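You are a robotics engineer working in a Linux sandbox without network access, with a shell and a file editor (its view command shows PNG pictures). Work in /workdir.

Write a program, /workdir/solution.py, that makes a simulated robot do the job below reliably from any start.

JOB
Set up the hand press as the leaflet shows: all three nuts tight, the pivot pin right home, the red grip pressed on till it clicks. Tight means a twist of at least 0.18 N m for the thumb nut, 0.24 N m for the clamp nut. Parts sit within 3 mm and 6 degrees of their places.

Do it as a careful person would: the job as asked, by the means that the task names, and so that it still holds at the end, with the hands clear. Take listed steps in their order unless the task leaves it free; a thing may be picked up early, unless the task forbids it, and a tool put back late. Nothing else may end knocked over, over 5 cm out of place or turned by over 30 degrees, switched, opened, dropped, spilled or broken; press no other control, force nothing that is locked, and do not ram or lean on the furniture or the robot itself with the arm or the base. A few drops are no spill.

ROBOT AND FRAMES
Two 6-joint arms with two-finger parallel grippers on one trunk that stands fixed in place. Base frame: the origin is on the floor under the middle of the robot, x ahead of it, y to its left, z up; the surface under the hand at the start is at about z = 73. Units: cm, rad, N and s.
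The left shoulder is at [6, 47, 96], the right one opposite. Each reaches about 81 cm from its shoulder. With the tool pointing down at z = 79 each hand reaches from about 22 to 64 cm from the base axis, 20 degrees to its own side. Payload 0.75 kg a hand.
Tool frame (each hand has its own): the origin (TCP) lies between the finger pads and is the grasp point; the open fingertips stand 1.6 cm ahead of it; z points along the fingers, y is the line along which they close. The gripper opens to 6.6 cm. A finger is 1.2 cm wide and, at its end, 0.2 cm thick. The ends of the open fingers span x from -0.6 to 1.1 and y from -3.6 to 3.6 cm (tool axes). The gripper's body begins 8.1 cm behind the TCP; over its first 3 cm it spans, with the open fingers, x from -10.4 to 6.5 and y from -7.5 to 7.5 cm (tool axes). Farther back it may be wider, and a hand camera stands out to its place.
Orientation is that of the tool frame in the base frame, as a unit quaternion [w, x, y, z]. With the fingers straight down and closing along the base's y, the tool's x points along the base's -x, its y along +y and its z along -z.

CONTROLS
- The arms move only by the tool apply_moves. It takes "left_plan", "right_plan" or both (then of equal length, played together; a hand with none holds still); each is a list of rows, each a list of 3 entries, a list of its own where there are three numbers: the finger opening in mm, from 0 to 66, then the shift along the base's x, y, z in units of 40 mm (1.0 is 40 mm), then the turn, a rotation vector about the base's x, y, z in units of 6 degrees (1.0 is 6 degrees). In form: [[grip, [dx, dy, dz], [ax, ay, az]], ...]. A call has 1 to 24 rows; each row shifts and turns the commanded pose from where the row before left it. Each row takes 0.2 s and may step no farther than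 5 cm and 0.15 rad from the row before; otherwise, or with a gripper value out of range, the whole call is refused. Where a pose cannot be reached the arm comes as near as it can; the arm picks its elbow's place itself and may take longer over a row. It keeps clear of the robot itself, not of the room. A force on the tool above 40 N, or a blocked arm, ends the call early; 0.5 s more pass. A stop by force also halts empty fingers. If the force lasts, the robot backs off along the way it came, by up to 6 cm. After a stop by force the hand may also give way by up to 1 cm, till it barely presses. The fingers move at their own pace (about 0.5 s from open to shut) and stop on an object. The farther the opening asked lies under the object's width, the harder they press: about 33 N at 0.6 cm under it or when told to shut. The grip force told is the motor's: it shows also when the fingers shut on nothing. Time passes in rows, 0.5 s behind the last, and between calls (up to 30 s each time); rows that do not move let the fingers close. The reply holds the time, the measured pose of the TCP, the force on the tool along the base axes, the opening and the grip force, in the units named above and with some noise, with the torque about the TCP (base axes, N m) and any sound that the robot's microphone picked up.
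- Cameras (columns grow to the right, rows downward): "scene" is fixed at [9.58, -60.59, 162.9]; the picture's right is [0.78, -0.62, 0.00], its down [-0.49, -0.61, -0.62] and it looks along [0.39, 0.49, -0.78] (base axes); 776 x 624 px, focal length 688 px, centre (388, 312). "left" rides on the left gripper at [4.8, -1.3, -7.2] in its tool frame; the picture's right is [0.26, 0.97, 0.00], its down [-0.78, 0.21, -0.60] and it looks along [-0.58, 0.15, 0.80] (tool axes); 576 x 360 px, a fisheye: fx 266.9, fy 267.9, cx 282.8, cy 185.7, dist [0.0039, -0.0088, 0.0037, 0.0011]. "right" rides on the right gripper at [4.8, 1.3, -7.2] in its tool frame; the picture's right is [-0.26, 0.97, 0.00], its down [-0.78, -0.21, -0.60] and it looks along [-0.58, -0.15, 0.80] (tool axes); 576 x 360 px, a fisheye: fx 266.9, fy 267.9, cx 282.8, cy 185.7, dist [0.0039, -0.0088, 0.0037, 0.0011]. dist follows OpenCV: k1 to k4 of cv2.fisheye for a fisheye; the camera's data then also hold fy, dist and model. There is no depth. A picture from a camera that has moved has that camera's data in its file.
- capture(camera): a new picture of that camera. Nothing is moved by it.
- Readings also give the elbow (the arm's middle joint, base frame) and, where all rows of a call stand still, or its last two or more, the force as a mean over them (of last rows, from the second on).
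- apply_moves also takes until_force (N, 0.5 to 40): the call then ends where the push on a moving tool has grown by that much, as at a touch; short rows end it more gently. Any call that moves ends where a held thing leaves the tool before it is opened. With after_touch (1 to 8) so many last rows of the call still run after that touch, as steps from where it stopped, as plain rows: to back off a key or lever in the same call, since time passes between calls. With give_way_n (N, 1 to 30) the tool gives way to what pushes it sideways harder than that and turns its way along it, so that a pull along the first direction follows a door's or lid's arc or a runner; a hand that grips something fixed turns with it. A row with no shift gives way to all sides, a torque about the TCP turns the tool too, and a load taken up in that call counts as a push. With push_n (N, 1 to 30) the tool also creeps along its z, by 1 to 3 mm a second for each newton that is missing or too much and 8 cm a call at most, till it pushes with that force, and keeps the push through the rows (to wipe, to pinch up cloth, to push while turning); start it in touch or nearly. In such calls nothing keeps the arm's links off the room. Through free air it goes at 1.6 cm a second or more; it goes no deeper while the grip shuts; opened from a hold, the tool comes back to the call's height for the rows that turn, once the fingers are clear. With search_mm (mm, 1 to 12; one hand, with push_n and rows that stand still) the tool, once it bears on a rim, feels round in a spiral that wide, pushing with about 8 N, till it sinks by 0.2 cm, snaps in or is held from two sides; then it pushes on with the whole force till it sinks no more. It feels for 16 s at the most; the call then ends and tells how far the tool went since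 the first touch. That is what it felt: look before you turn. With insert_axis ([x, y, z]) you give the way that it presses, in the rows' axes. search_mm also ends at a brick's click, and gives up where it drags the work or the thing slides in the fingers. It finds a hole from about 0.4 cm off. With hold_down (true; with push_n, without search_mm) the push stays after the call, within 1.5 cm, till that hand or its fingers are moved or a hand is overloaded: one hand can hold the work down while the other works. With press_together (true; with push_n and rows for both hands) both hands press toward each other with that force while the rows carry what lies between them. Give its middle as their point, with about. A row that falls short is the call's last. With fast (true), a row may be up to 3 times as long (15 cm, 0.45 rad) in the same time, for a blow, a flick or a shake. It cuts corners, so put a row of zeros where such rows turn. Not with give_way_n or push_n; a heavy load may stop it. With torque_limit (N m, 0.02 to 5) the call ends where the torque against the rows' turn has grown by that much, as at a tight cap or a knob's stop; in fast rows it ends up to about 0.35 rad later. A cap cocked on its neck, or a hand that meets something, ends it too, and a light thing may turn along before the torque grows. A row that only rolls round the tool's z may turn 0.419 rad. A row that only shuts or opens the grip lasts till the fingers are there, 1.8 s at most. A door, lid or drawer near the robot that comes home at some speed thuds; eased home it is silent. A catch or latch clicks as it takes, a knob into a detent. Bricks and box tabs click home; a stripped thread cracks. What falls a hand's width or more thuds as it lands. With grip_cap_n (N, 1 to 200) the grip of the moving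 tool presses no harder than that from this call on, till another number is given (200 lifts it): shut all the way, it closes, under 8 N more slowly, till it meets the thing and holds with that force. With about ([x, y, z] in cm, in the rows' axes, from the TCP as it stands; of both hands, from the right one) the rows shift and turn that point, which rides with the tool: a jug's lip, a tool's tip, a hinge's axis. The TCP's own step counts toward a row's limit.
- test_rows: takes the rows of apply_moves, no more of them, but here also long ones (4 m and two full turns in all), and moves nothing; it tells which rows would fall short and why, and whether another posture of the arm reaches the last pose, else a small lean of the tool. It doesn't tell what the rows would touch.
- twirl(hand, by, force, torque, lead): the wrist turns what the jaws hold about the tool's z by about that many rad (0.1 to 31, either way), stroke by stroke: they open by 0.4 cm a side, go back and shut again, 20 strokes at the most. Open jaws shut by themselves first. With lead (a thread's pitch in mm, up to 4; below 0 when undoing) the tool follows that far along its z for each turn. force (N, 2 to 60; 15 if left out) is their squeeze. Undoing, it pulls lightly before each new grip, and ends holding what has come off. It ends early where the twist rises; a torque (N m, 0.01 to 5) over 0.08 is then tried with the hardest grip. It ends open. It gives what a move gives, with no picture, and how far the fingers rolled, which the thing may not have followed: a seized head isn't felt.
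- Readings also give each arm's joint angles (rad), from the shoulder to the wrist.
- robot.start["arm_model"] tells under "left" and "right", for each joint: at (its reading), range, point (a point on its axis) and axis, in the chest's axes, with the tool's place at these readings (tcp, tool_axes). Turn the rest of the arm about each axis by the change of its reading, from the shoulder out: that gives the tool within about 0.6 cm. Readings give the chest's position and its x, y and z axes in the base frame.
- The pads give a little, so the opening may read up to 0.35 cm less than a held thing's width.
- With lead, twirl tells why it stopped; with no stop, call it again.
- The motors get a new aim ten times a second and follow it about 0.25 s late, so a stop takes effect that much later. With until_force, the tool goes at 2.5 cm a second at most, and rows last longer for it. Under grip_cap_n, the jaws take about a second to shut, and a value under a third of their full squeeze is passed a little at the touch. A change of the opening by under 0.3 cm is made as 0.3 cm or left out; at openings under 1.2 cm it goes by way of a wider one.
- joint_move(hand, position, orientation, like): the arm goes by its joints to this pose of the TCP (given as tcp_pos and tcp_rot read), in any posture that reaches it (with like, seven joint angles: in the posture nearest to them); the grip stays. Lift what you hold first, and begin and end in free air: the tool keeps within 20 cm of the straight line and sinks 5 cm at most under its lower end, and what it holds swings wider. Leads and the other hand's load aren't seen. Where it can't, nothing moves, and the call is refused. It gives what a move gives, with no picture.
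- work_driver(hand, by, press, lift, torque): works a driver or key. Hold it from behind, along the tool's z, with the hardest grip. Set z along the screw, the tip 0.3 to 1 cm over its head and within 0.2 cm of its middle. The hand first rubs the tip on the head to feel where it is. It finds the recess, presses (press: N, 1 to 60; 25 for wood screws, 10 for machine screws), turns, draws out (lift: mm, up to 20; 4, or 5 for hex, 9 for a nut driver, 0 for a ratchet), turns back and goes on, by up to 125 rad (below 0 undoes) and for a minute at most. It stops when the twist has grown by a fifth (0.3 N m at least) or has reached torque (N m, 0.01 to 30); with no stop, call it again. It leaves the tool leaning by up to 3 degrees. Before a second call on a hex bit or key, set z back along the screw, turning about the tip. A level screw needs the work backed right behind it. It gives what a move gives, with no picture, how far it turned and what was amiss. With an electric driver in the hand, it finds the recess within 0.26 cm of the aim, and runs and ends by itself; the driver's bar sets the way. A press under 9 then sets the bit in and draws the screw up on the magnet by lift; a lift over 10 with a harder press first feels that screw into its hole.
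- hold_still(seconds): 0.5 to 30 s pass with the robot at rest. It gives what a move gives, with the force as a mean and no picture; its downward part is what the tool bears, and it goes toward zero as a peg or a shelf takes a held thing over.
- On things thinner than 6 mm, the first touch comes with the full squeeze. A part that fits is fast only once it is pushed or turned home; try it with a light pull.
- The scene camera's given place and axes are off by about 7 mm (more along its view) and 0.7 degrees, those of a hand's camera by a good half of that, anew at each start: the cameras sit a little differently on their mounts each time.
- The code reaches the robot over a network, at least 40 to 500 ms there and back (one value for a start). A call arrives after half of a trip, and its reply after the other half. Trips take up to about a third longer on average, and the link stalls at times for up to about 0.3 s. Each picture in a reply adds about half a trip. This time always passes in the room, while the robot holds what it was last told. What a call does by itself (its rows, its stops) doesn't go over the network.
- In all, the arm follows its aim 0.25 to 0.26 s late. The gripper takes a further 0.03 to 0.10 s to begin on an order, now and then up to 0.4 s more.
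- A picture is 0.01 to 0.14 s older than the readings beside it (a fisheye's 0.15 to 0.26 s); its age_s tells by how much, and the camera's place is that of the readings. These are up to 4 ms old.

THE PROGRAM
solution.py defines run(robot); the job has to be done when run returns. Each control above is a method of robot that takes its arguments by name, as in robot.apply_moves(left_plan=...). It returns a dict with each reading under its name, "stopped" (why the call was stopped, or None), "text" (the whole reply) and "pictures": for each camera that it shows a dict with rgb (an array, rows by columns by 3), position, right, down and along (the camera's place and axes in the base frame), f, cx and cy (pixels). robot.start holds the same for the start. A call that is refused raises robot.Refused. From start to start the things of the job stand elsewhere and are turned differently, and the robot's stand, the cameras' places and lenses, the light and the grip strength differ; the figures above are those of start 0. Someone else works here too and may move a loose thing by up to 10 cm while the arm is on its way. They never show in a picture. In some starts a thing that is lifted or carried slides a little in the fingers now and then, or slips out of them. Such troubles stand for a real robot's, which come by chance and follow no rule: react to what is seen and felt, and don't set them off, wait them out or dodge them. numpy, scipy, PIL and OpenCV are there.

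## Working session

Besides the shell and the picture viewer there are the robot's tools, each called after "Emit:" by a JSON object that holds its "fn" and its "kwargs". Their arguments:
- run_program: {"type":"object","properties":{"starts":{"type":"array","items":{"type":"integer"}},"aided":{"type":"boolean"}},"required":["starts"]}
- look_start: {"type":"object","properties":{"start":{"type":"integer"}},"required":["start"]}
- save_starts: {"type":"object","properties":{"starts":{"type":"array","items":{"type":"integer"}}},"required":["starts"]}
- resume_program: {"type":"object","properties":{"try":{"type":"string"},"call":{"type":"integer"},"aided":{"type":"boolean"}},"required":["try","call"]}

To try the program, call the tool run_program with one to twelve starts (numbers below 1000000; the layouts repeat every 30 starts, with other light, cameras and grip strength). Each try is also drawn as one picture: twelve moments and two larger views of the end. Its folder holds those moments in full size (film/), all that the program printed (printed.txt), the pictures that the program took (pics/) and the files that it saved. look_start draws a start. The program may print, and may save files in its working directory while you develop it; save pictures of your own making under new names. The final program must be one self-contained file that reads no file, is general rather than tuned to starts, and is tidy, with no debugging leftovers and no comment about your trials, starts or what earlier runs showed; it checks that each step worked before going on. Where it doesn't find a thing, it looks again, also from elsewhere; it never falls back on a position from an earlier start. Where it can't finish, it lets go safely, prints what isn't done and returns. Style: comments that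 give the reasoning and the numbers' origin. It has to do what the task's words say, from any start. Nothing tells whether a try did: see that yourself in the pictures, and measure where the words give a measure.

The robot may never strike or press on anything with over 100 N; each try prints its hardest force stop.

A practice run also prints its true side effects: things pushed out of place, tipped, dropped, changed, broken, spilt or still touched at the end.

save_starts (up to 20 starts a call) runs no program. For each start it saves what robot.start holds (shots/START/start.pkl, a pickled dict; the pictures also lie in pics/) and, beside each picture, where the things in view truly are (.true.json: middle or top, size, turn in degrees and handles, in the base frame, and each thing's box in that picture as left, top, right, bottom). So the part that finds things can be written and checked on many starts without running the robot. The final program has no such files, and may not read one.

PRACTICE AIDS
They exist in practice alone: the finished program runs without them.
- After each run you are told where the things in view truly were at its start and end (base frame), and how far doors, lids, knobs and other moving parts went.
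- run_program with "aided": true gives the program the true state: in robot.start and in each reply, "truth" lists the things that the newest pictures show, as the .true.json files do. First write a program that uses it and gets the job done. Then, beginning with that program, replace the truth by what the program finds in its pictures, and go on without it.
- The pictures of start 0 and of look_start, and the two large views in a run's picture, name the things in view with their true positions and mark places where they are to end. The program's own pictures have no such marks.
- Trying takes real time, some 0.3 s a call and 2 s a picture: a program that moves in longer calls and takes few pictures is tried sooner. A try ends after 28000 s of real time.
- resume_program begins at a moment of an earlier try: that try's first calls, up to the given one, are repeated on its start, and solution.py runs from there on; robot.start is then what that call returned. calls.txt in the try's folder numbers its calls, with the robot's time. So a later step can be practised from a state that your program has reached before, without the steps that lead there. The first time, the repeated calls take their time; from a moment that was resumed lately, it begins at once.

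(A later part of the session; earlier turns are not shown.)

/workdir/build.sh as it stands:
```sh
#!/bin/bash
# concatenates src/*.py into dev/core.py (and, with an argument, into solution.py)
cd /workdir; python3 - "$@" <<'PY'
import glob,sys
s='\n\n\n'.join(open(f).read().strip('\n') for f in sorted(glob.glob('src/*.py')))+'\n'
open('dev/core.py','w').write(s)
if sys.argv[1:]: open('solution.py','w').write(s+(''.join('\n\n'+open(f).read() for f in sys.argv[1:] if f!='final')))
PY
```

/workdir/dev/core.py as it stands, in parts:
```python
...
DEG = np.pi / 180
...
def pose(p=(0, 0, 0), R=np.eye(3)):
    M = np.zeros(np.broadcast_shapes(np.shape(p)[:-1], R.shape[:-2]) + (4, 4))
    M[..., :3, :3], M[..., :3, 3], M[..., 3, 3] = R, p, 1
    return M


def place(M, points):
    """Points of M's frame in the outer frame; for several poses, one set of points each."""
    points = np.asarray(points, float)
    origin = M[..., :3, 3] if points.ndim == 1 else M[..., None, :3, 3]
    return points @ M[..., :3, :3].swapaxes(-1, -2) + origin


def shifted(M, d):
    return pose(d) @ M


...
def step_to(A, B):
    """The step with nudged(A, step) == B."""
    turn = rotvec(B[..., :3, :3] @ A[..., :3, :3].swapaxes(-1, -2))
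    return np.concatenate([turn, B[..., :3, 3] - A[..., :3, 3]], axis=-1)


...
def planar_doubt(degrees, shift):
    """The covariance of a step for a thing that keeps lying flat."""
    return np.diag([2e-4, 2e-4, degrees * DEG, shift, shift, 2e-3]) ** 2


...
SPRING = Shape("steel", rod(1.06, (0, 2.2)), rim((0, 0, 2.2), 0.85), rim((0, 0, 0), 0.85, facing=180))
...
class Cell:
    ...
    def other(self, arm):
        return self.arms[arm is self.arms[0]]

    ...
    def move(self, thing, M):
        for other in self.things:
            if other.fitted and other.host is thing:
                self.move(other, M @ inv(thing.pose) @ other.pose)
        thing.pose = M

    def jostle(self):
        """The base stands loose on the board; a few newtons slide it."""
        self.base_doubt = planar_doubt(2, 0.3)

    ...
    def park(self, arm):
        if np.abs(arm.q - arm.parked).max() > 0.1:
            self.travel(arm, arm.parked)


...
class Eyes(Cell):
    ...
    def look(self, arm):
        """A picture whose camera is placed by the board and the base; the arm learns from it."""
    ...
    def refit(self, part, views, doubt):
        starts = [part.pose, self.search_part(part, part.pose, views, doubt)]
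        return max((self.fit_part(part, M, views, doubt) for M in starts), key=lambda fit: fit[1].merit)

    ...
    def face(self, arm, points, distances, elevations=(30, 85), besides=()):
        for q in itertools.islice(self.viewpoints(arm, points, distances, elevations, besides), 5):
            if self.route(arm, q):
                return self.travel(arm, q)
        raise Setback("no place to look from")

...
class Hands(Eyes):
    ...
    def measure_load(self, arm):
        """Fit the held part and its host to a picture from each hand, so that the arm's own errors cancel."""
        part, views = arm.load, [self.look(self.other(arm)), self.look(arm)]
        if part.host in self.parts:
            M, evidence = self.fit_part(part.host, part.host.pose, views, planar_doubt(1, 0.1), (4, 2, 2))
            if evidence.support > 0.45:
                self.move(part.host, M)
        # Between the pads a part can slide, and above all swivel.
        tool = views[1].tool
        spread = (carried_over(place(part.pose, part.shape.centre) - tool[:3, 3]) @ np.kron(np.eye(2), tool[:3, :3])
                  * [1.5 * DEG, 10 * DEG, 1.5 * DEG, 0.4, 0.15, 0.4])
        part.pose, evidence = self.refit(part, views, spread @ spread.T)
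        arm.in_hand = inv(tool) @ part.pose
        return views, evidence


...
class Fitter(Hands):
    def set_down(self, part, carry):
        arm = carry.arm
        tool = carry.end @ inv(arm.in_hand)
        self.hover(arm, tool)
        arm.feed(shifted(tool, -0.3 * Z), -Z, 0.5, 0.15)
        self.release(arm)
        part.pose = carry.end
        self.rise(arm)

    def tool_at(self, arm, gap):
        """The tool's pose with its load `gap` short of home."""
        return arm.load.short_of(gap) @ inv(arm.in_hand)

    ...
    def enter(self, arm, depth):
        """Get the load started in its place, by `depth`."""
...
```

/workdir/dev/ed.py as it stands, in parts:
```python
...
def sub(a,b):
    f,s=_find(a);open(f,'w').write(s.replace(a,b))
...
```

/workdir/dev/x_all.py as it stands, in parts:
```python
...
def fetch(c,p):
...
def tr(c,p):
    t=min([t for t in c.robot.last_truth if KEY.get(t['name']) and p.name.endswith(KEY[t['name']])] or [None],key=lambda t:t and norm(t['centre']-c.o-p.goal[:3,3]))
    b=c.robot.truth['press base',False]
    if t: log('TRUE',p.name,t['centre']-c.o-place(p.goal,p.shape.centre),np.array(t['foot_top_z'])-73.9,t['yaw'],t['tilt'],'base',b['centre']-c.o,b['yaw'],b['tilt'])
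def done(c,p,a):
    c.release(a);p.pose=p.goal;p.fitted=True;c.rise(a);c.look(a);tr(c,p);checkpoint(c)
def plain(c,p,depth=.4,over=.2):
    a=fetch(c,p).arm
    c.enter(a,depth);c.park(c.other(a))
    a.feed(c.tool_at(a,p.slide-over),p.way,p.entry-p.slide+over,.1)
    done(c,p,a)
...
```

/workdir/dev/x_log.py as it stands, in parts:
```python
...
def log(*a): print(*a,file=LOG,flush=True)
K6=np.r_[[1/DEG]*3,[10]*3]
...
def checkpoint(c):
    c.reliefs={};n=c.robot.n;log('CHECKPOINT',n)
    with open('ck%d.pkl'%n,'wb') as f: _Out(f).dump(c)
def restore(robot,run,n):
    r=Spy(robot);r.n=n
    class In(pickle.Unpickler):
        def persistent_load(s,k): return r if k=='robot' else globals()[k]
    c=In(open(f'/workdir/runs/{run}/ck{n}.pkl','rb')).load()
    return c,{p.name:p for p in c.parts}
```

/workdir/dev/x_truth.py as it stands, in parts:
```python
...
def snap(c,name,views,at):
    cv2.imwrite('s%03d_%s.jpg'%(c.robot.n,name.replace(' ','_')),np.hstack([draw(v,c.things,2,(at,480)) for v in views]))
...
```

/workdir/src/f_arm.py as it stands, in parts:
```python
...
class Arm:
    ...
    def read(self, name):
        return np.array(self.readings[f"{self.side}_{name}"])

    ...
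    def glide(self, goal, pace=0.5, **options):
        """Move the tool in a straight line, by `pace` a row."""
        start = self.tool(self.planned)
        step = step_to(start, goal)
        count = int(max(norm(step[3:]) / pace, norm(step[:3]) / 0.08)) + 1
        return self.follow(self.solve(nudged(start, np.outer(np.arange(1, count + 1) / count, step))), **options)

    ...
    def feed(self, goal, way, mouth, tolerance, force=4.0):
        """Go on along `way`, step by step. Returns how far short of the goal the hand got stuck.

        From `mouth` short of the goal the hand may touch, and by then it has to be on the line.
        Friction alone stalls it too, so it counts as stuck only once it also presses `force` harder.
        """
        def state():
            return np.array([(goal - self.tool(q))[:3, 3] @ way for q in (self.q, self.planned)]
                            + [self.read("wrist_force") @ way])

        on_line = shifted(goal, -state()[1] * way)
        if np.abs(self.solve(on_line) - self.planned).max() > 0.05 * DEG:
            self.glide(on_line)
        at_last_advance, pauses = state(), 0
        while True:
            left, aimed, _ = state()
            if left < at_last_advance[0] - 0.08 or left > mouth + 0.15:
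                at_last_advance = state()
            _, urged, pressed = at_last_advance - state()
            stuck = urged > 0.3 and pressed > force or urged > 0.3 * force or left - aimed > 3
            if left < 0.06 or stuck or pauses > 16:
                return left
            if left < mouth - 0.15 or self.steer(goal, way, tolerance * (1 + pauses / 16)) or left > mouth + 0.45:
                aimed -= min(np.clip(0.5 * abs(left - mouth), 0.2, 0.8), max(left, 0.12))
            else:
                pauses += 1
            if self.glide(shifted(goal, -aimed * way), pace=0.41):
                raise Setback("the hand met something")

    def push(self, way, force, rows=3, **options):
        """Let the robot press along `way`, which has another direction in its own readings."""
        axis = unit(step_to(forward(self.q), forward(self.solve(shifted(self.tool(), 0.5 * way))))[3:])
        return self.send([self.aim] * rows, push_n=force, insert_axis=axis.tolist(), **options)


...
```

```bash
cd /workdir && cat dev/x_log.py dev/x_truth.py dev/x_all.py dev/x_nut.py dev/replay.py dev/ed.py dev/synth.py; cat lg py sheet
```

```text
import pickle,time,sys,traceback
cv2.setNumThreads(1)
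np.set_printoptions(precision=2,suppress=True,linewidth=200)
LOG=open('log.txt','w')
def log(*a): print(*a,file=LOG,flush=True)
K6=np.r_[[1/DEG]*3,[10]*3]
class Spy:
    def __init__(s,r): s.r=r;s.start=r.start;s.Refused=r.Refused;s.n=0;s.truth={};s.f=open('calls.pkl','wb');s.keep('start',{},r.start)
    def keep(s,name,kw,out):
        s.last_truth=out.get('truth') or getattr(s,'last_truth',[])
        for t in out.get('truth') or []: s.truth[t['name'],t['name']=='thumb nut' and t['centre'][1]>-2.5]=t
        o=dict(out);o.pop('text',None)
        if o.get('pictures'): o['pictures']={k:dict(p,rgb=cv2.imencode('.png',p['rgb'])[1]) for k,p in o['pictures'].items()}
        pickle.dump((name,kw,o),s.f);s.f.flush()
    def __getattr__(s,name):
        def call(**kw):
            out=getattr(s.r,name)(**kw);s.n+=1;s.keep(name,kw,out)
            extra=[l for l in out['text'].split('\n') if l and not l.startswith(('left_','right_','time_s','chest','left joints','right joints'))]
            if extra and name!='capture': log('   TEXT',s.n,' | '.join(extra)[:300])
            return out
        return call
SHAPES={k:v for k,v in globals().items() if isinstance(v,Shape)}
class _Out(pickle.Pickler):
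    def persistent_id(s,o):
        if isinstance(o,Spy): return 'robot'
        if isinstance(o,type) and globals().get(o.__name__) is o and o.__module__==Spy.__module__: return o.__name__
        if isinstance(o,Shape): return [k for k,v in SHAPES.items() if v is o][0]
def checkpoint(c):
    c.reliefs={};n=c.robot.n;log('CHECKPOINT',n)
    with open('ck%d.pkl'%n,'wb') as f: _Out(f).dump(c)
def restore(robot,run,n):
    r=Spy(robot);r.n=n
    class In(pickle.Unpickler):
        def persistent_load(s,k): return r if k=='robot' else globals()[k]
    c=In(open(f'/workdir/runs/{run}/ck{n}.pkl','rb')).load()
    return c,{p.name:p for p in c.parts}
KEY={'lower die':'die','guide fence':'fence','square spacer':'spacer','press head':'head','thick washer':'washer','return spring':'spring','press ram':'ram','press lever':'lever','pivot pin':'pivot pin','thumb nut':'thumb nut','clamp nut':'clamp nut','lever grip':'red grip'}
def from_truth(c,parts,things):
    base=[t for t in things if t['name']=='press work board'][0];o=c.o=np.array([base['centre'][0]+5,base['centre'][1],73.9])
    P={p.name:p for p in parts}
    for t in things:
        k=KEY.get(t['name'])
        if t['name']=='leaflet':
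            c.things=[x for x in c.things if x.name!='leaflet']+[Thing('leaflet',LEAFLET,pose([*(t['centre']-o)[:2],TABLE],about(Z,(t['yaw']+90)*DEG))@pose([-9.6,0,0]))]
        if not k: continue
        M=pose(np.array([*t['centre'][:2],t['foot_top_z'][0]])-o,about(Z,t['yaw']*DEG))
        if k in('head','lever'): M=M@pose(R=about(Z,np.pi/2))
        if k=='head': M=M@pose([5.35,0,0])
        if k=='pivot pin': M=pose(t['centre']-o,about(X,np.pi/2))@pose([0,0,-2.75])
        if k=='thumb nut': k=('left ' if M[1,3]>0 else 'right ')+k
        P[k].pose=M
    return P
def draw(v,things,z=1,crop=None):
    im=cv2.resize(v.rgb[...,::-1],None,fx=z,fy=z,interpolation=cv2.INTER_CUBIC).copy()
    things=[t for t in things if t.pose is not None]
    for t in things:
        H=[s.hull@inv(o.pose) for o in things if o is not t for s in o.shape.solids]
        for u in v.edges(t.shape,t.pose,H)[1]: cv2.circle(im,tuple(np.round(((u+0.5)*z-0.5)*8).astype(int).tolist()),6,(255,0,255),-1,cv2.LINE_AA,3)
    if crop is not None: im=cv2.getRectSubPix(im,(crop[1],crop[1]),tuple(((v.pixels(crop[0])+.5)*z).clip(0,5000).tolist()))
    return im
def snap(c,name,views,at):
    cv2.imwrite('s%03d_%s.jpg'%(c.robot.n,name.replace(' ','_')),np.hstack([draw(v,c.things,2,(at,480)) for v in views]))
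def st(a,tag,goal=None):
    log('%4d %5.0f %-8s'%(a.robot.n,a.readings['time_s'],tag),a.side[0],'err',None if goal is None else step_to(goal,a.tool()@(a.in_hand if a.load else np.eye(4)))*K6,'F',a.read('wrist_force'),'w',a.width)
def wrap(cls,name,after):
    f=getattr(cls,name)
    def g(self,*a,**k):
        n=self.robot.n;pre={x.side:x.in_hand for x in getattr(self,'arms',[])};r=f(self,*a,**k);after(self,r,n,pre,*a,**k);return r
    setattr(cls,name,g)
def _m(c,r,n,pre,a):
    views,e=r;p=a.load;snap(c,p.name,views,place(p.pose,p.shape.centre))
    log(c.robot.n,'measured',[v.support for v in views],e.support,step_to(pre[a.side],a.in_hand)*K6,'host',step_to(p.host.goal if p.host.host else np.eye(4),p.host.pose)[2:5]*K6[2:5])
wrap(Hands,'measure_load',_m)
def _s(a,r,n,pre,goal,way,mouth,tol,force=0):
    f=a.in_hand if a.load else np.eye(4)
    if a.load or a.robot.n-n>10 or r>.1: log(a.robot.n,'feed',a.robot.n-n,'calls',(step_to(goal@f,a.tool()@f)*K6).round(1),'J3 %.0f'%(a.q[2]/DEG),'F',a.read('wrist_force'))
wrap(Arm,'feed',_s)
def refind(c,p):
    p.pose=None
    for a in c.arms:
        if np.abs(a.q-a.parked).max()>.1: c.rise(a);c.park(a)
    c.survey()
    from_truth(c,c.parts,[t for t in c.robot.truth.values() if t['name']=='press work board' or KEY.get(t['name']) and p.name.endswith(KEY[t['name']]) and t['foot_top_z'][0]<75.5])
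def fetch(c,p):
    for k in range(6):
        t=time.process_time();carry=c.plan(p)
        a=carry.arm;log('=====',p.name,a.side,carry.final,carry.width,'tilt %.0f'%(angle((carry.end@carry.grasp)[:3,2],-Z)/DEG),'cpu',time.process_time()-t)
        c.park(c.other(a))
        try:
            c.pick(p,carry)
            if carry.final: return carry
            c.set_down(p,carry)
        except Setback as e:
            log('SETBACK',e)
            if a.load: raise
            refind(c,p)
    raise Setback('fetch')
def begin(robot):
    c=Fitter(Spy(robot));c.find_press();V=c.survey()
    P=from_truth(c,c.parts,list(c.robot.truth.values()));c.ground=c.lay_out_room()
    return c,P
def tr(c,p):
    t=min([t for t in c.robot.last_truth if KEY.get(t['name']) and p.name.endswith(KEY[t['name']])] or [None],key=lambda t:t and norm(t['centre']-c.o-p.goal[:3,3]))
    b=c.robot.truth['press base',False]
    if t: log('TRUE',p.name,t['centre']-c.o-place(p.goal,p.shape.centre),np.array(t['foot_top_z'])-73.9,t['yaw'],t['tilt'],'base',b['centre']-c.o,b['yaw'],b['tilt'])
def done(c,p,a):
    c.release(a);p.pose=p.goal;p.fitted=True;c.rise(a);c.look(a);tr(c,p);checkpoint(c)
def plain(c,p,depth=.4,over=.2):
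    a=fetch(c,p).arm
    c.enter(a,depth);c.park(c.other(a))
    a.feed(c.tool_at(a,p.slide-over),p.way,p.entry-p.slide+over,.1)
    done(c,p,a)
def tq(c,a,p,tag):
    T=[t for t in c.robot.last_truth if t['name'] in('press base','press head')]+[min([t for t in c.robot.last_truth if p.name.endswith(t['name'])],key=lambda t:norm(t['centre']-c.o-p.goal[:3,3]))]
    log(c.robot.n,tag,'t6 %.2f'%(a.tcp_read()[:3,2]@a.read('ft_torque')),'Tz',a.read('ft_torque')[2],'Fz',a.read('wrist_force')[2],'w',a.width,'off',(step_to(a.tool(a.planned),a.tool())[3:]*10).round(1),[t['yaw'] for t in T],np.round(T[-1]['centre']-c.o,1))
    return T[-1]['foot_top_z'][0]-73.9-p.goal[2,3]
def nut(c,p):
    a=fetch(c,p).arm
    _,T=c.stroke(a,p,p.goal,inv(a.in_hand)[None]);log('first stroke',len(T))
    a.in_hand=a.in_hand@inv(T[0])@p.goal;T=inv(T[0])@T
    c.enter(a,.2);c.measure_load(a);log('seen',step_to(p.goal,p.pose)*K6);c.park(c.other(a))
    h=(p.pose-p.goal)[2,3];tq(c,a,p,'on');T=p.goal@T
    a.follow(a.solve(shifted(T@inv(a.in_hand),Z*(h-.15))));tq(c,a,p,'first')
    c.release(a);c.rise(a)
    v=c.look(a);snap(c,'released',[v],p.goal[:3,3]);checkpoint(c)
    return a,h
def run_down(c,p,a,h,until):
    g,T=c.stroke(a,p,p.goal,p.grasps,.5*p.merits);G=p.grasps[g];log('strokes',len(T),'tilt',angle(G[:3,2],-Z)/DEG,G[:3,3],a.solve(T[[0,-1]]@G)/DEG)
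    a.opening=p.widths[0]+1.1;c.hover(a,shifted(T[0]@G,h*Z))
    for k in range(60):
        a.feed(shifted(T[0]@G,h*Z),-Z,0,.1);a.grip(0)
        a.follow(a.solve(shifted(T@G,Z*h)));h=tq(c,a,p,'turn%d'%k)
        a.grip(p.widths[0]+1.1)
        if h<until: break
        a.follow(a.solve(shifted(T[::-1]@G,Z*(h+.5))))
    p.pose=shifted(p.goal,h*Z);c.rise(a);c.jostle();c.look(a);log('base',step_to(np.eye(4),c.base.pose)*K6);checkpoint(c)
def T(c,name): 
    t=[t for t in c.robot.last_truth if t['name']==name]
    return t and ((t[0]['centre']-c.o).round(1),t[0]['yaw'],t[0]['tilt'])
def clamp(robot):
    c,P=restore(robot,'030_start2',458);p=P['clamp nut'];c.park(c.arms[0]);a=c.arms[1];h=.1
    g,S=c.stroke(a,p,p.goal,p.grasps,.5*p.merits);G=p.grasps[g];log('strokes',len(S),'tilt',angle(G[:3,2],-Z)/DEG,G[:3,3])
    a.opening=p.widths[0]+1.1;c.hover(a,shifted(S[0]@G,h*Z));c.look(a);S=p.goal@pose(R=(inv(p.goal)@S)[:,:3,:3])
    for k in range(8):
        a.feed(shifted(S[0]@G,h*Z),-Z,0,.1);a.grip(0);R=[]
        for M in S[2::2]:
            a.follow(a.solve(shifted(M@G,Z*h))[None]);R.append([a.read('ft_torque')[2],a.width,T(c,'press base')[1],T(c,'press head')[1],T(c,'clamp nut')[1]])
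            if abs(R[-1][2]+90)>12: break
        R=np.array(R);log(c.robot.n,'Tz',R[:,0],T(c,'clamp nut'))
        if k>1: log('   w',R[:,1],'base',R[:,2],'head',R[:,3],'nut',R[:,4])
        a.grip(p.widths[0]+1.1)
        if abs(R[-1][2]+90)>12 or k>1 and abs(R[-1,4]-R[0,4])<15: break
        a.follow(a.solve(shifted(S[::-1]@G,Z*(h+.5))))
    c.rise(a)
def run(robot):
    if robot.start['time_s']>700: return clamp(robot)
    c,P=restore(robot,'031_start4',184)
    try:
        for n in('spring','ram','lever'): plain(c,P[n],over=.1)
        p=P['pivot pin'];a=fetch(c,p).arm;c.enter(a,.8);checkpoint(c);c.park(c.other(a))
        for g in np.arange(3,-2.1,-.4):
            a.glide(c.tool_at(a,g));log('%.1f'%g,(step_to(c.tool_at(a,0),a.tool())*K6).round(1),a.read('wrist_force'),T(c,'pivot pin'),T(c,'press base'))
            if abs(T(c,'press base')[0][1])>.8: break
        done(c,p,a)
    except Setback as e: log('SETBACK',e);checkpoint(c)
import os;os.environ['OMP_NUM_THREADS']='1';os.environ['OPENBLAS_NUM_THREADS']='1'
import sys,pickle,time,glob,json
from core import *
import core
cv2.setNumThreads(1)
np.set_printoptions(precision=2,suppress=True,linewidth=200)
K6=np.r_[[1/DEG]*3,[10]*3]
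def calls(run):
    with open(f'/workdir/runs/{run}/calls.pkl','rb') as f:
        while True:
            try: n,kw,o=pickle.load(f)
            except Exception: return
            for p in (o.get('pictures') or {}).values(): p['rgb']=cv2.imdecode(p['rgb'],1)
            yield n,kw,o
class Fake:
    def capture(s,camera): return s.out
def replay(run,cls=None,n=99):
    it=calls(run);r=Fake();r.start=next(it)[2];c=(cls or Eyes)(r);V=[]
    for name,kw,o in it:
        if name=='capture':
            r.out=o;V.append(c.look(c.arms[kw['camera']=='right']))
            if len(V)>=n: break
        else: c.readings.update(o)
    return c,V
def draw(v,things,z=1,crop=None):
    im=cv2.resize(v.rgb[...,::-1],None,fx=z,fy=z,interpolation=cv2.INTER_CUBIC).copy()
    things=[t for t in things if t.pose is not None]
    for t in things:
        H=[s.hull@inv(o.pose) for o in things if o is not t for s in o.shape.solids]
        for u in v.edges(t.shape,t.pose,H)[1]: cv2.circle(im,tuple(np.round(((u+0.5)*z-0.5)*8).astype(int).tolist()),6,(255,0,255),-1,cv2.LINE_AA,3)
    if crop is not None: im=cv2.getRectSubPix(im,(crop[1],crop[1]),tuple(((v.pixels(crop[0])+.5)*z).clip(0,5000).tolist()))
    return im
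def sheet(I,n,name='/workdir/tmp/a.jpg'):
    I=list(I);I+=[I[0]*0]*(-len(I)%n);cv2.imwrite(name,np.vstack([np.hstack(I[i:i+n]) for i in range(0,len(I),n)]))
def load(run,n):
    r=Fake()
    class In(pickle.Unpickler):
        def persistent_load(s,k): return r if k=='robot' else getattr(core,k)
    c=In(open(f'/workdir/runs/{run}/ck{n}.pkl','rb')).load()
    return c,{p.name:p for p in c.parts}
import glob,re
def _find(text):
    F=[f for f in sorted(glob.glob('/workdir/src/*.py')) if text in open(f).read()]
    assert len(F)==1,(text[:60],F);s=open(F[0]).read();assert s.count(text)==1,('twice',text[:60]);return F[0],s
def sub(a,b):
    f,s=_find(a);open(f,'w').write(s.replace(a,b))
def redef(head,new):
    """replace the def/class whose first line starts with head (including its indent)"""
    f,s=_find('\n'+head);i=s.index('\n'+head)+1;ind=len(head)-len(head.lstrip())
    m=re.compile(r'\n+ {0,%d}\S'%ind).search(s,i);j=m.start() if m else len(s.rstrip('\n'))
    if not new.strip(): i=len(s[:i].rstrip('\n'))
    open(f,'w').write(s[:i]+new.strip('\n')+s[j:])
from replay import *
import pm
exec(open('/workdir/dev/x_truth.py').read().split('def draw')[0])
import copy
_B=Thing('base',BASE,np.eye(4));_P=pickle.dumps((_B,list_parts(_B)))
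def _lp(base):
    b,P=pickle.loads(_P)
    for p,q in zip(P,_Q):
        p.shape=q.shape
        if p.host is b: p.host=base
    return P
_Q=list_parts(_B);core.list_parts=_lp
def cell(s,cls=None):
    r=Fake();r.start=pickle.load(open(f'/workdir/shots/{s}/start.pkl','rb'));c=(cls or Hands)(r)
    T=pm.truth(s)
    B=[t for t in T if t['name']=='press base'] or [dict(name='press base',centre=np.add([t for t in T if t['name']=='press work board'][0]['centre'],[5,0,0]))]
    T=T+B;o=np.array([*B[0]['centre'][:2],73.9])
    for a in c.arms: a.guess=shifted(a.stand,-o);setq(a,a.parked)
    P=from_truth(c,c.parts,T);c.ground=c.lay_out_room();c.o=o
    return c,P
def setq(a,q):
    M=a.stand@forward(q);a.readings[a.side+'_tcp_pos']=M[:3,3];a.readings[a.side+'_tcp_rot']=np.roll(Rotation.from_matrix(M[:3,:3]).as_quat(),1)
#!/bin/bash
sed 's/  */ /g; s/\[ /[/g; s/ \]/]/g; s/np.float64//g; s/\(\.[0-9][0-9]\)[0-9]*/\1/g; s/stopped in row \([0-9]*\) ([a-z]* hand)/@\1/; s/; the commanded pose is now the measured one//; s/array//g; s/ *|* *stops so far: [0-9]*, the hardest at [0-9]* N//; s/it sank and bears again, or is held from two sides/SANK/; s/the [a-z]* tool went since the first touch/went/' "$@" | grep -v 'TEXT [0-9]*$'
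#!/bin/bash
# run a script (file or stdin) with dev/ on the path
cd /workdir/dev; PYTHONPATH=/workdir/dev:$PYTHONPATH exec python3 "$@"
#!/bin/bash
# sh cols files... -> tmp/a.jpg
python3 - "$@" <<'P'
import sys,cv2,numpy as np
n=int(sys.argv[1]);I=[cv2.imread(f) for f in sys.argv[2:]];h=max(i.shape[0] for i in I);w=max(i.shape[1] for i in I)
I=[cv2.putText(cv2.copyMakeBorder(i,0,h-i.shape[0],0,w-i.shape[1],0),f.replace('runs/',''),(3,14),0,.5,(0,255,255)) for i,f in zip(I,sys.argv[2:])];I+=[I[0]*0]*(-len(I)%n)
cv2.imwrite('/workdir/tmp/a.jpg',np.vstack([np.hstack(I[i:i+n]) for i in range(0,len(I),n)]))
P
```

```bash
cd /workdir && cat dev/t_spring.py; ./py - <<'E'
from ed import *
sub('''        # Between the pads a part can slide, and above all swivel.
        tool = views[1].tool
''','''        # Between the pads a part can slide, and above all swivel; a spring's slanting coils only feign that.
        tool, swivel = views[1].tool, [0.1, 0.1, 0.1] if part.shape is SPRING else [1.5, 10, 1.5]
''')
sub('* [1.5 * DEG, 10 * DEG, 1.5 * DEG, 0.4, 0.15, 0.4])','* [*np.radians(swivel), 0.4, 0.15, 0.4])')
E
./build.sh dev/x_log.py dev/x_truth.py dev/x_all.py dev/x_nut.py
```

```text
from replay import *
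I=[]
for run in('033_start4',):
    c,P=load('033_start4',207);a=c.arms[1];p=P['spring'];V=[]
    for i,(n,kw,o) in enumerate(calls(run),184):
        if n=='capture' and i>205: c.robot.out=o;V.append(c.look(c.arms[kw['camera']=='right']))
    T=pose([-4.95,0.03,11.45]);p.pose=T
    for v in V:
        u=v.pixels(place(T,[0,0,1.1]));I.append(cv2.resize(cv2.getRectSubPix(v.rgb[...,::-1].copy(),(110,110),tuple(u)),None,fx=5,fy=5,interpolation=cv2.INTER_CUBIC))
    D=np.diag([8*DEG,8*DEG,.01,.3,.3,.3])**2
    for name,sh in(('old',p.shape),('plain',Shape('steel',Solid([(1.06,0),(1.06,2.2)],creases=()))),('plain1.02',Shape('steel',Solid([(1.02,0),(1.02,2.2)],creases=())))):
        p.shape=sh
        for st in[T]+[c.search_part(p,T,V,D) for _ in range(3)]:
            M,e=c.fit_part(p,st,V,D);print(name,(step_to(T,st)*K6).round(1),(step_to(T,M)*K6).round(1),'%.2f %.1f'%(e.support,e.merit))
sheet(I,2)
```

Emit:
{"fn": "resume_program", "kwargs": {"try": "031_start4", "call": 184, "aided": true}}

```text
start 4: the program ran to its end; ended at 631 s after 257 calls; force stops 2, the hardest at 40 N; side effects: none; picture: runs/034_start4/film.png
truly, at the start (base frame, cm): lower die middle [29.1, -30.6, 75.1], turned -149.0 degrees; guide fence middle [31.5, -2.2, 74.5], turned 153.0 degrees; square spacer middle [54.1, 33.1, 76.6], turned 132.0 degrees; press head middle [54.4, 15.8, 78.2], turned -104.0 degrees; thick washer middle [34.5, 18.5, 74.9], turned -90.0 degrees; return spring middle [59.2, -30.1, 75.0], turned 68.0 degrees; press ram middle [50.8, -18.0, 78.5], turned 167.0 degrees; press lever middle [53.3, -21.8, 77.6], turned -85.0 degrees; pivot pin middle [34.5, -26.1, 75.5], turned -44.0 degrees; thumb nut middle [38.5, 13.5, 74.5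], turned -73.0 degrees; thumb nut middle [40.4, -9.3, 74.5], turned 56.0 degrees; clamp nut middle [36.0, 36.5, 74.9], turned -154.0 degrees; lever grip middle [45.1, -22.3, 77.1], turned 67.0 degrees; press work board middle [45.5, 2.5, 75.4], turned -90.0 degrees; press base middle [50.5, 2.5, 82.5], turned -90.0 degrees
truly, at the end (base frame, cm): lower die middle [46.0, 2.8, 76.0], turned -79.0 degrees; guide fence middle [31.5, -2.2, 74.5], turned 153.0 degrees; square spacer middle [56.5, 2.9, 78.6], turned -179.0 degrees; press head middle [51.1, 3.1, 85.7], turned -92.0 degrees; thick washer middle [34.5, 18.5, 74.9], turned -90.0 degrees; return spring middle [45.9, 3.4, 85.3], turned 89.0 degrees; press ram middle [45.9, 3.4, 83.0], turned -172.0 degrees; press lever middle [47.5, 3.3, 91.3], turned -92.0 degrees; pivot pin middle [50.6, 2.7, 88.5], turned 10.0 degrees; thumb nut middle [38.5, 13.5, 74.5], turned -73.0 degrees; thumb nut middle [40.4, -9.3, 74.5], turned 56.0 degrees; clamp nut middle [36.0, 36.5, 74.9], turned -154.0 degrees; lever grip middle [45.1, -22.3, 77.1], turned 67.0 degrees; press base middle [50.9, 2.9, 82.5], turned -89.0 degrees; press work board middle [45.5, 2.5, 75.4], turned -90.0 degrees; leaflet middle [77.3, -21.8, 86.3], turned -90.0 degrees
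```

```bash
cd /workdir && ./lg runs/034_start4/log.txt; ls runs/034_start4 runs/034_start4/film
```

```text
===== spring right True 2.12 tilt 18 cpu 0.39
206 measured [(0.71), (0.84)] 0.68 [0.05 0.09 -0.02 -3.18 -0.36 4.75] host [0.39 -0.03 0.44]
217 feed 11 calls [-0.3 0.1 -0.1 0.4 -0.6 0.5] J3 43 F [-13.5 -18.3 -1.6]
222 feed 4 calls [0.1 -0.3 -0. 1.9 1.1 0.2] J3 44 F [4.4 5.5 4.2]
TRUE spring [-0.06 -0.04 -0.1] [10.2 12.4] 90.0 1 base [0.1 -0.1 8.6] -90.0 0
CHECKPOINT 225
===== ram right True 2.38 tilt 30 cpu 0.59
238 feed 11 calls [-0.3 -0.1 -0.3 0.3 0.6 0.6] J3 99 F [2.6 1.3 4.4]
247 measured [(0.86), (0.90)] 0.75 [0.52 -0.58 -0.26 -1.13 -1.07 0.77] host [-0.1 -0.31 -0.31]
252 feed 5 calls [-0.7 0.1 -0.1 1.3 -1.4 2.4] J3 54 F [0.9 1.9 2.1]
254 measured [(0.86), (0.89)] 0.77 [-0.04 0.04 -0.07 -0.05 0.07 0.12] host [-0.35 -0.45 -0.6]
257 feed 3 calls [-0.6 0. -0. -1.2 0.6 -0.9] J3 55 F [3.1 5.4 4.2]
270 feed 11 calls [-0.4 -0. 0.2 -0.2 1.1 0.2] J3 64 F [3. 3.5 3.5]
TRUE ram [0.04 0.11 -0.07] [4.4 13.6] -171.0 1 base [0.1 0. 8.6] -90.0 0
CHECKPOINT 273
===== lever right False 1.36 tilt 18 cpu 1.34
289 feed 14 calls [-0.6 0.5 0.1 -1.1 -0.9 0.4] J3 88 F [-2.8 -1.8 4.4]
 TEXT 293 @2: the held thing left the tool
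SETBACK the lever slipped out
===== lever right False 1.36 tilt 0 cpu 1.32
328 feed 11 calls [-0.4 0.4 0.4 0.2 -0.3 0.2] J3 68 F [-11.1 -6.4 3.2]
341 feed 10 calls [-0.4 0.4 -0.1 1.6 0.4 2.9] J3 118 F [-10.1 -5.4 20.4]
===== lever right True 1.36 tilt 48 cpu 0.02
363 feed 17 calls [-0.2 -0.1 0.3 -1.1 -0.2 0.5] J3 142 F [-5. 0.2 6.9]
374 measured [(0.85), (0.89)] 0.64 [-0.36 -0.09 -0.63 -0.06 0.59 0.88] host [-0.09 -0.58 -0.4]
379 feed 5 calls [-0.7 0.8 0.1 -0.4 -0.8 -0.1] J3 56 F [-8.6 -16.7 -1.1]
389 feed 8 calls [0.1 0.6 -0.3 0.8 1.2 0.3] J3 57 F [0.9 3.9 2.9]
TRUE lever [0.1 -0.01 -0.05] [13.6 21.2] -91.0 1 base [0.1 0. 8.6] -90.0 0
CHECKPOINT 392
===== pivot pin right True 1.58 tilt 30 cpu 0.08
406 feed 11 calls [-0.1 -0. 0.4 1.2 0.3 -0.1] J3 133 F [-5.9 -2.5 5.1]
415 measured [(0.85), (0.86)] 0.89 [-0.32 -0.02 -1.73 -0.85 1.66 -0.31] host [-0.02 -0.22 -0.36]
423 feed 8 calls [-0.5 0. 0.1 0.1 -0.4 0.] J3 55 F [-16.8 -13.9 -2.4]
CHECKPOINT 423
3.0 [-0.6 0.1 0.1 0. -31.3 0.9] [-18.1 -13.3 -1.7] (([-0.2, -3.7, 14.7]), -14.0, 89) (([0.1, 0. , 8.6]), -90.0, 0)
2.6 [-0.7 0.2 0.1 -0.1 -27.6 1.] [-11.2 -10.8 -1.3] (([-0.2, -3.3, 14.7]), -15.0, 89) (([0.1, 0. , 8.6]), -90.0, 0)
2.2 [-0.5 -0.2 0.1 -0.3 -24.2 0.6] [-17. -13.9 -2.8] (([-0.2, -2.9, 14.7]), -14.0, 89) (([0.1, 0. , 8.6]), -90.0, 0)
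1.8 [-0.7 -0.1 0.1 0.1 -19.9 0.4] [-18.1 -14.9 -2.9] (([-0.2, -2.5, 14.7]), -15.0, 89) (([0.1, 0. , 8.6]), -90.0, 0)
1.4 [-0.7 -0. 0.2 0.1 -16.3 0.7] [-17.6 -15.8 -3.5] (([-0.2, -2.1, 14.7]), -15.0, 89) (([0.1, 0. , 8.6]), -90.0, 0)
1.0 [-0.7 0. 0.2 0.1 -12.3 0.7] [-18.8 -15.7 -3.1] (([-0.2, -1.8, 14.7]), -15.0, 89) (([0.1, 0. , 8.6]), -90.0, 0)
0.6 [-0.5 0. 0.2 0.1 -8.1 0.6] [-10.3 -8.6 -1.2] (([-0.2, -1.3, 14.7]), -15.0, 89) (([0.1, 0. , 8.6]), -90.0, 0)
0.2 [-0.4 0. 0.3 0.3 -4.2 0.2] [-19.1 -17.3 -3.7] (([-0.2, -0.9, 14.7]), -11.0, 89) (([0.1, 0. , 8.6]), -90.0, 0)
-0.2 [-0.3 -0.1 0.3 0.2 -0.1 0.1] [-20. -17.5 -2.8] (([-0.2, -0.5, 14.7]), -10.0, 90) (([0.1, 0. , 8.6]), -90.0, 0)
-0.6 [-0.7 0.3 0.3 0.2 1.7 0.8] [-23.8 -21.7 -1.9] (([-0.2, -0.3, 14.7]), -17.0, 89) (([0.1, 0. , 8.6]), -90.0, 0)
-1.0 [-1. 0.7 0.2 0.3 3.8 0.9] [-27.2 -27.8 -1.2] (([-0.2, -0.2, 14.7]), -26.0, 89) (([0.1, 0. , 8.6]), -90.0, 0)
 TEXT 437 | @1: the force on the tool passed its limit at 40 N (the readings are from after the stop)
-1.4 [-1.4 0.7 0.3 0.6 4.4 -0.2] [14.5 12.3 4.1] (([-0.2, -0.1, 14.6]), -9.0, 90) (([0.1, 0. , 8.6]), -90.0, 0)
 TEXT 438 | @3: the force on the tool passed its limit at 40 N (the readings are from after the stop)
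-1.8 [-1.4 0.3 -0.4 3. 7.5 1.3] [-10.4 -8. -2.6] (([0.1, 0.2, 14.7]), -39.0, 89) (([0.4, 0.4, 8.6]), -89.0, 0)
TRUE pivot pin [0.4 0.61 -0.1] [13.8 15.4] 10.0 90 base [0.4 0.4 8.6] -89.0 0
CHECKPOINT 441
runs/034_start4:
calls.pkl
calls.txt
ck225.pkl
ck273.pkl
ck392.pkl
ck423.pkl
ck441.pkl
film
film.png
log.txt
pics
printed.txt
s206_spring.jpg
s247_ram.jpg
s254_ram.jpg
s374_lever.jpg
s415_pivot_pin.jpg
solution.py

runs/034_start4/film:
00_259s.png
01_290s.png
02_306s.png
03_344s.png
04_362s.png
05_402s.png
06_427s.png
07_478s.png
08_504s.png
09_560s.png
10_590s.png
11_631s.png
```

```bash
cd /workdir && cat > dev/x_nut.py <<'E'
def T(c,name): 
    t=[t for t in c.robot.last_truth if t['name']==name]
    return t and ((t[0]['centre']-c.o).round(1),t[0]['yaw'],t[0]['tilt'])
def run(robot):
    c,P=restore(robot,'034_start4',441)
    try:
        a=c.arms[1];c.jostle();p=P['pivot pin']
        c.face(a,place(p.pose,p.shape.points),(12,18),(60,88));V=[c.look(a)]
        c.face(a,place(P['head'].pose,P['head'].shape.points),(20,28),(30,60));V.append(c.look(a))
        c.face(a,place(p.pose,p.shape.points),(12,18),(50,88));V[0]=c.look(a)
        h=P['head'];M,e=c.refit(h,V,planar_doubt(3,.2));c.move(h,M);log('head',e.support,step_to(h.goal,M)*K6)
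        M,e=c.refit(p,V,np.diag([.01,.01,.01,.05,.3,.05])**2);p.pose=M;log('pin',e.support,step_to(p.goal,M)*K6);snap(c,'pin',V,p.pose[:3,3]);checkpoint(c)
        p=P['red grip'];a=fetch(c,p).arm;c.enter(a,.8);checkpoint(c)
        a.feed(c.tool_at(a,0),p.way,p.entry,.1);checkpoint(c)
        for g in np.arange(0,3,.25):
            a.glide(shifted(a.tool(a.planned),-.25*Z));log('%.1f'%g,(step_to(c.tool_at(a,0),a.tool())*K6).round(1),a.read('wrist_force'),T(c,'lever grip'),T(c,'press lever'),T(c,'press base'),a.readings.get('sound'))
            if a.readings['stopped'] or 'click' in a.readings['text']: break
        log({k:v for k,v in a.readings.items() if 'left' not in k and 'right' not in k and k not in('truth','pictures','arm_model')})
        done(c,p,a);tr(c,P['lever']);tr(c,P['ram'])
    except Setback as e: log('SETBACK',e);checkpoint(c)
E
./build.sh dev/x_log.py dev/x_truth.py dev/x_all.py dev/x_nut.py
```

```text
(no output)
```

Emit:
{"fn": "resume_program", "kwargs": {"try": "034_start4", "call": 441, "aided": true}}

```text
start 4: the program ran to its end; ended at 1038 s after 154 calls; force stops 2, the hardest at 40 N; side effects: none; picture: runs/035_start4/film.png
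truly, at the start (base frame, cm): lower die middle [29.1, -30.6, 75.1], turned -149.0 degrees; guide fence middle [31.5, -2.2, 74.5], turned 153.0 degrees; square spacer middle [54.1, 33.1, 76.6], turned 132.0 degrees; press head middle [54.4, 15.8, 78.2], turned -104.0 degrees; thick washer middle [34.5, 18.5, 74.9], turned -90.0 degrees; return spring middle [59.2, -30.1, 75.0], turned 68.0 degrees; press ram middle [50.8, -18.0, 78.5], turned 167.0 degrees; press lever middle [53.3, -21.8, 77.6], turned -85.0 degrees; pivot pin middle [34.5, -26.1, 75.5], turned -44.0 degrees; thumb nut middle [38.5, 13.5, 74.5], turned -73.0 degrees; thumb nut middle [40.4, -9.3, 74.5], turned 56.0 degrees; clamp nut middle [36.0, 36.5, 74.9], turned -154.0 degrees; lever grip middle [45.1, -22.3, 77.1], turned 67.0 degrees; press work board middle [45.5, 2.5, 75.4], turned -90.0 degrees; press base middle [50.5, 2.5, 82.5], turned -90.0 degrees
truly, at the end (base frame, cm): lower die middle [45.8, 2.7, 76.0], turned -79.0 degrees; guide fence middle [31.5, -2.2, 74.5], turned 153.0 degrees; square spacer middle [56.3, 2.7, 78.6], turned -180.0 degrees; press head middle [50.9, 3.0, 85.7], turned -93.0 degrees; thick washer middle [34.5, 18.5, 74.9], turned -90.0 degrees; return spring middle [45.7, 3.4, 85.3], turned 88.0 degrees; press ram middle [45.8, 3.3, 83.0], turned -173.0 degrees; press lever middle [42.6, -20.9, 74.6], turned -175.0 degrees; pivot pin middle [50.5, 2.5, 88.5], turned 8.0 degrees; thumb nut middle [38.5, 13.5, 74.5], turned -73.0 degrees; thumb nut middle [40.4, -9.3, 74.5], turned 56.0 degrees; clamp nut middle [36.0, 36.5, 74.9], turned -154.0 degrees; lever grip middle [56.9, -20.1, 75.1], turned 145.0 degrees
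```

```bash
cd /workdir && ./lg runs/035_start4/log.txt | cut -c1-900; ls runs/035_start4
```

```text
head 0.76 [-0. -0.02 -2.95 0.44 0.2 -0.01]
pin 0.77 [0.08 -0.02 0.47 0.41 -0.38 -0.63]
CHECKPOINT 450
===== red grip right True 2.33 tilt 36 cpu 0.68
SETBACK the red grip is no longer where it was
===== red grip right True 2.33 tilt 36 cpu 0.51
SETBACK the red grip is no longer where it was
===== red grip right True 2.33 tilt 36 cpu 0.42
SETBACK the red grip is no longer where it was
===== red grip right True 2.33 tilt 36 cpu 0.42
SETBACK the red grip is no longer where it was
===== red grip right True 2.33 tilt 36 cpu 0.50
SETBACK the red grip is no longer where it was
===== red grip right True 2.33 tilt 36 cpu 0.49
SETBACK the red grip is no longer where it was
SETBACK fetch
CHECKPOINT 595
calls.pkl
calls.txt
ck450.pkl
ck595.pkl
film
film.png
log.txt
pics
printed.txt
s450_pin.jpg
solution.py
```

```bash
cd /workdir && cat > dev/x_nut.py <<'E'
def T(c,name): 
    t=[t for t in c.robot.last_truth if t['name']==name]
    return t and ((t[0]['centre']-c.o).round(1),t[0]['yaw'],t[0]['tilt'])
def run(robot):
    c,P=restore(robot,'034_start4',273)
    try:
        plain(c,P['lever'],over=.1)
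        p=P['pivot pin'];a=fetch(c,p).arm;c.enter(a,.8);checkpoint(c)
        def show(tag,*names): log(c.robot.n,tag,(step_to(c.tool_at(a,0),a.tool())*K6).round(1),a.read('wrist_force'),*[T(c,n) for n in names])
        a.feed(c.tool_at(a,-.3),p.way,p.entry,.1);show('in','pivot pin','press base');c.measure_load(a);log('seen',step_to(p.goal,p.pose)*K6)
        for g in(0,.4,.8,1.2): a.glide(c.tool_at(a,g));show(g,'pivot pin','press base')
        a.feed(c.tool_at(a,0),p.way,p.entry,.1)
        for f in(4,8):
            a.push(p.way,f,rows=10);show('push%d'%f,'pivot pin','press base')
        c.measure_load(a);log('seen',step_to(p.goal,p.pose)*K6)
        c.park(c.other(a));done(c,p,a)
        p=P['red grip'];a=fetch(c,p).arm;c.enter(a,.8);checkpoint(c)
        a.feed(c.tool_at(a,0),p.way,p.entry,.1);checkpoint(c)
        for g in np.arange(0,3,.25):
            a.glide(shifted(a.tool(a.planned),-.25*Z));show(g,'lever grip','press lever','press base')
            if a.readings['stopped'] or 'click' in a.readings['text']: break
        log({k:v for k,v in a.readings.items() if 'left' not in k and 'right' not in k and k not in('truth','pictures','arm_model')})
        c.park(c.other(a));done(c,p,a);tr(c,P['lever']);tr(c,P['ram'])
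    except Setback as e: log('SETBACK',e);checkpoint(c)
E
./build.sh dev/x_log.py dev/x_truth.py dev/x_all.py dev/x_nut.py
```

```text
(no output)
```

Emit:
{"fn": "resume_program", "kwargs": {"try": "034_start4", "call": 273, "aided": true}}

```text
start 4: the program ran to its end; ended at 425 s after 36 calls; force stops 1, the hardest at 40 N; side effects: press lever is still touched; picture: runs/036_start4/film.png
truly, at the start (base frame, cm): lower die middle [29.1, -30.6, 75.1], turned -149.0 degrees; guide fence middle [31.5, -2.2, 74.5], turned 153.0 degrees; square spacer middle [54.1, 33.1, 76.6], turned 132.0 degrees; press head middle [54.4, 15.8, 78.2], turned -104.0 degrees; thick washer middle [34.5, 18.5, 74.9], turned -90.0 degrees; return spring middle [59.2, -30.1, 75.0], turned 68.0 degrees; press ram middle [50.8, -18.0, 78.5], turned 167.0 degrees; press lever middle [53.3, -21.8, 77.6], turned -85.0 degrees; pivot pin middle [34.5, -26.1, 75.5], turned -44.0 degrees; thumb nut middle [38.5, 13.5, 74.5], turned -73.0 degrees; thumb nut middle [40.4, -9.3, 74.5], turned 56.0 degrees; clamp nut middle [36.0, 36.5, 74.9], turned -154.0 degrees; lever grip middle [45.1, -22.3, 77.1], turned 67.0 degrees; press work board middle [45.5, 2.5, 75.4], turned -90.0 degrees; press base middle [50.5, 2.5, 82.5], turned -90.0 degrees
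truly, at the end (base frame, cm): lower die middle [45.6, 2.5, 76.0], turned -80.0 degrees; guide fence middle [31.5, -2.2, 74.5], turned 153.0 degrees; square spacer middle [56.1, 2.4, 78.6], turned 180.0 degrees; press head middle [50.7, 2.4, 85.6], turned -90.0 degrees; thick washer middle [34.5, 18.5, 74.9], turned -90.0 degrees; return spring middle [45.5, 2.5, 85.2], turned 90.0 degrees; press ram middle [45.6, 2.5, 82.9], turned -171.0 degrees; press lever middle [40.5, -29.5, 77.6], turned -30.0 degrees; pivot pin middle [34.5, -26.2, 75.5], turned -36.0 degrees; thumb nut middle [40.4, -9.3, 74.5], turned 56.0 degrees; clamp nut middle [36.0, 36.5, 74.9], turned -154.0 degrees; lever grip middle [45.1, -22.3, 77.1], turned 67.0 degrees; press work board middle [45.5, 2.5, 75.4], turned -90.0 degrees; press base middle [50.6, 2.5, 82.5], turned -90.0 degrees; leaflet middle [77.3, -21.8, 86.3], turned -90.0 degrees
```

```bash
cd /workdir && ./lg runs/036_start4/log.txt | cut -c1-900; ls runs/036_start4
```

```text
===== lever right False 1.36 tilt 0 cpu 1.01
286 feed 11 calls [-0.4 0.5 -0.1 -1.3 -0.6 -0.6] J3 68 F [-5.6 -3.9 3.7]
 TEXT 309 | @1: the force on the tool passed its limit at 40 N (the readings are from after the stop)
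SETBACK the hand met something
SETBACK the hand met something
CHECKPOINT 309
calls.pkl
calls.txt
ck309.pkl
film
film.png
log.txt
pics
printed.txt
solution.py
```

```bash
cd /workdir && cat dev/tr2.py; ./py tr2.py 036_start4 right 286 309 273
```

```text
from replay import *
run,s,a,b,n0=sys.argv[1],sys.argv[2],int(sys.argv[3]),int(sys.argv[4]),int(sys.argv[5]) if sys.argv[5:] else 0
t=0
for i,(n,kw,o) in enumerate(calls(run),n0):
    if a<=i<=b and n!='capture':
        q=inverse(inv(pose([6,47 if s=='left' else -47,96]))@pose(o[s+'_tcp_pos'],Rotation.from_quat(np.roll(o[s+'_tcp_rot'],-1)).as_matrix()))
        P=kw.get(s+'_plan',[]);print(i,n[:5],len(P),'%.1f'%(o['time_s']-t),'d',(sum(np.array(r[1]) for r in P)*4).round(1) if P else '','q',(q/DEG).round(1),'p',np.round(o[s+'_tcp_pos'],1),'F',o[s+'_wrist_force'],o[s+'_gripper_width'],(o['stopped'] or '')[:16])
    t=o.get('time_s',t)
286 apply 1 0.8 d [ 0.   0.  -0.1] q [29.1 51.1 67.8 -2.3 60.8 23. ] p [ 53.1 -21.6  75.7] F [-5.6, -3.9, 3.7] 3.58 
287 apply 2 1.2 d [0. 0. 0.] q [29.1 51.2 67.7 -2.5 60.9 23.1] p [ 53.1 -21.6  75.7] F [-8.6, -5.9, 4.5] 1.38 
288 apply 2 1.1 d [0.8 0.5 4.6] q [29.3 49.9 66.9 -2.7 63.3 23.4] p [ 53.1 -21.6  77.3] F [-1.7, -1.3, -7.7] 1.38 
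289 apply 21 5.0 d [-13.3  -8.3  -1.9] q [ 28.1  25.9 112.5  -3.3  41.  -32.4] p [ 40.4 -29.5  78. ] F [-3.4, -1.1, -4.4] 1.38 
290 apply 2 1.0 d [-0.5 -0.3 -1.7] q [ 28.1  27.1 112.5  -3.4  39.8 -32.3] p [ 40.4 -29.5  77.2] F [3.6, 1.6, 2.4] 1.38 
291 apply 2 1.0 d [-0.   0.  -0.6] q [ 28.1  28.1 112.7  -3.4  38.6 -32.2] p [ 40.4 -29.5  76.5] F [3.1, 0.9, 2.0] 1.38 
292 apply 1 0.8 d [-0.   0.  -0.3] q [ 28.1  28.3 112.8  -3.5  38.2 -32.1] p [ 40.4 -29.5  76.3] F [1.9, 1.6, 6.0] 1.38 
293 apply 1 0.9 d [-0.1 -0.  -0.2] q [ 28.   28.3 112.8  -3.5  38.  -32.2] p [ 40.4 -29.5  76.3] F [0.8, 0.5, 14.6] 1.38 
294 apply 1 0.9 d [-0.1 -0.  -0.2] q [ 28.   28.3 112.8  -3.5  38.  -32.2] p [ 40.4 -29.5  76.3] F [1.4, 0.8, 16.2] 1.38 
295 apply 1 0.8 d [-0.1 -0.  -0.2] q [ 28.1  28.3 112.9  -3.6  37.9 -31.9] p [ 40.5 -29.5  76.3] F [2.5, 0.8, 19.7] 1.38 
296 apply 1 0.8 d [-0.1 -0.  -0.2] q [ 28.1  28.3 112.9  -3.7  37.7 -31.9] p [ 40.5 -29.5  76.2] F [1.2, 0.3, 23.3] 1.38 
297 apply 1 0.8 d [-0.1 -0.  -0.2] q [ 28.1  28.3 113.3  -3.7  36.8 -31.9] p [ 40.5 -29.4  76.1] F [1.9, -0.1, 22.0] 1.4 
298 apply 1 0.8 d [-0.1 -0.1 -0. ] q [ 28.1  28.3 113.4  -3.7  36.7 -31.8] p [ 40.5 -29.4  76.1] F [4.3, 0.8, 22.9] 1.38 
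299 apply 1 0.8 d [-0.1 -0.1  0. ] q [ 28.1  28.2 113.6  -3.7  36.3 -31.9] p [ 40.5 -29.4  76.1] F [6.1, 1.7, 20.8] 1.38 
300 apply 1 0.9 d [-0.1 -0.1  0. ] q [ 28.1  28.1 113.8  -3.7  36.  -31.7] p [ 40.4 -29.4  76.1] F [8.1, 4.4, 18.5] 1.38 
301 apply 1 0.8 d [-0.1 -0.1 -0. ] q [ 28.1  28.1 113.8  -3.7  36.  -31.7] p [ 40.4 -29.4  76.1] F [3.8, 1.3, 16.0] 1.38 
302 apply 1 0.8 d [-0.1 -0.1  0. ] q [ 28.1  28.  113.9  -3.5  36.2 -31.9] p [ 40.3 -29.5  76.1] F [2.2, 1.7, 12.7] 1.38 
303 apply 1 0.8 d [-0.   0.  -0.2] q [ 28.1  28.1 113.8  -3.3  36.3 -32.1] p [ 40.3 -29.5  76.1] F [1.7, 1.4, 17.5] 1.38 
304 apply 1 0.8 d [-0.   0.  -0.2] q [ 28.1  28.1 113.8  -3.3  36.3 -32.1] p [ 40.3 -29.5  76.1] F [0.8, 1.0, 22.5] 1.38 
305 apply 1 0.9 d [0.6 0.3 0.1] q [ 28.1  28.3 113.6  -3.3  36.6 -32.1] p [ 40.3 -29.5  76.1] F [-13.4, -7.2, 25.8] 1.34 
306 apply 1 0.8 d [ 0.   0.  -0.2] q [ 28.   28.3 113.5  -3.3  36.6 -32.2] p [ 40.4 -29.5  76.1] F [-15.6, -7.3, 27.9] 1.38 
307 apply 1 0.8 d [ 0.   0.  -0.2] q [ 28.   28.3 113.5  -3.3  36.6 -32.2] p [ 40.4 -29.5  76. ] F [-13.2, -6.2, 33.3] 1.38 
308 apply 1 0.8 d [ 0.   0.  -0.2] q [ 28.   28.4 113.5  -3.3  36.6 -32.2] p [ 40.4 -29.5  76. ] F [-12.7, -6.8, 36.1] 1.38 
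309 apply 1 0.9 d [ 0.   0.  -0.2] q [ 28.1  28.3 113.5  -3.3  36.7 -32.1] p [ 40.4 -29.4  76.1] F [-2.8, -0.9, 2.6] 1.38 stopped in row 1
```

```bash
cd /workdir && ./py - <<'E'
from ed import *
sub('''            if left < at_last_advance[0] - 0.08 or left > mouth + 0.15:
                at_last_advance = state()
            _, urged, pressed = at_last_advance - state()
            stuck = urged > 0.3 and pressed > force or urged > 0.3 * force or left - aimed > 3
            if left < 0.06 or stuck or pauses > 16:
''','''            if left < at_last_advance[0] - 0.08:
                at_last_advance = state()
            _, urged, pressed = at_last_advance - state()
            enough = force + 10 * (left > mouth + 0.15)
            stuck = urged > 0.3 and pressed > enough or urged > 0.3 * enough or left - aimed > 3
            if left < 0.06 or stuck or pauses > 16:
''')
sub("arm.feed(shifted(tool, -0.3 * Z), -Z, 0.5, 0.15)","arm.feed(shifted(tool, -0.4 * Z), -Z, 1.2, 0.2)")
E
./build.sh dev/x_log.py dev/x_truth.py dev/x_all.py dev/x_nut.py
```

```text
(no output)
```

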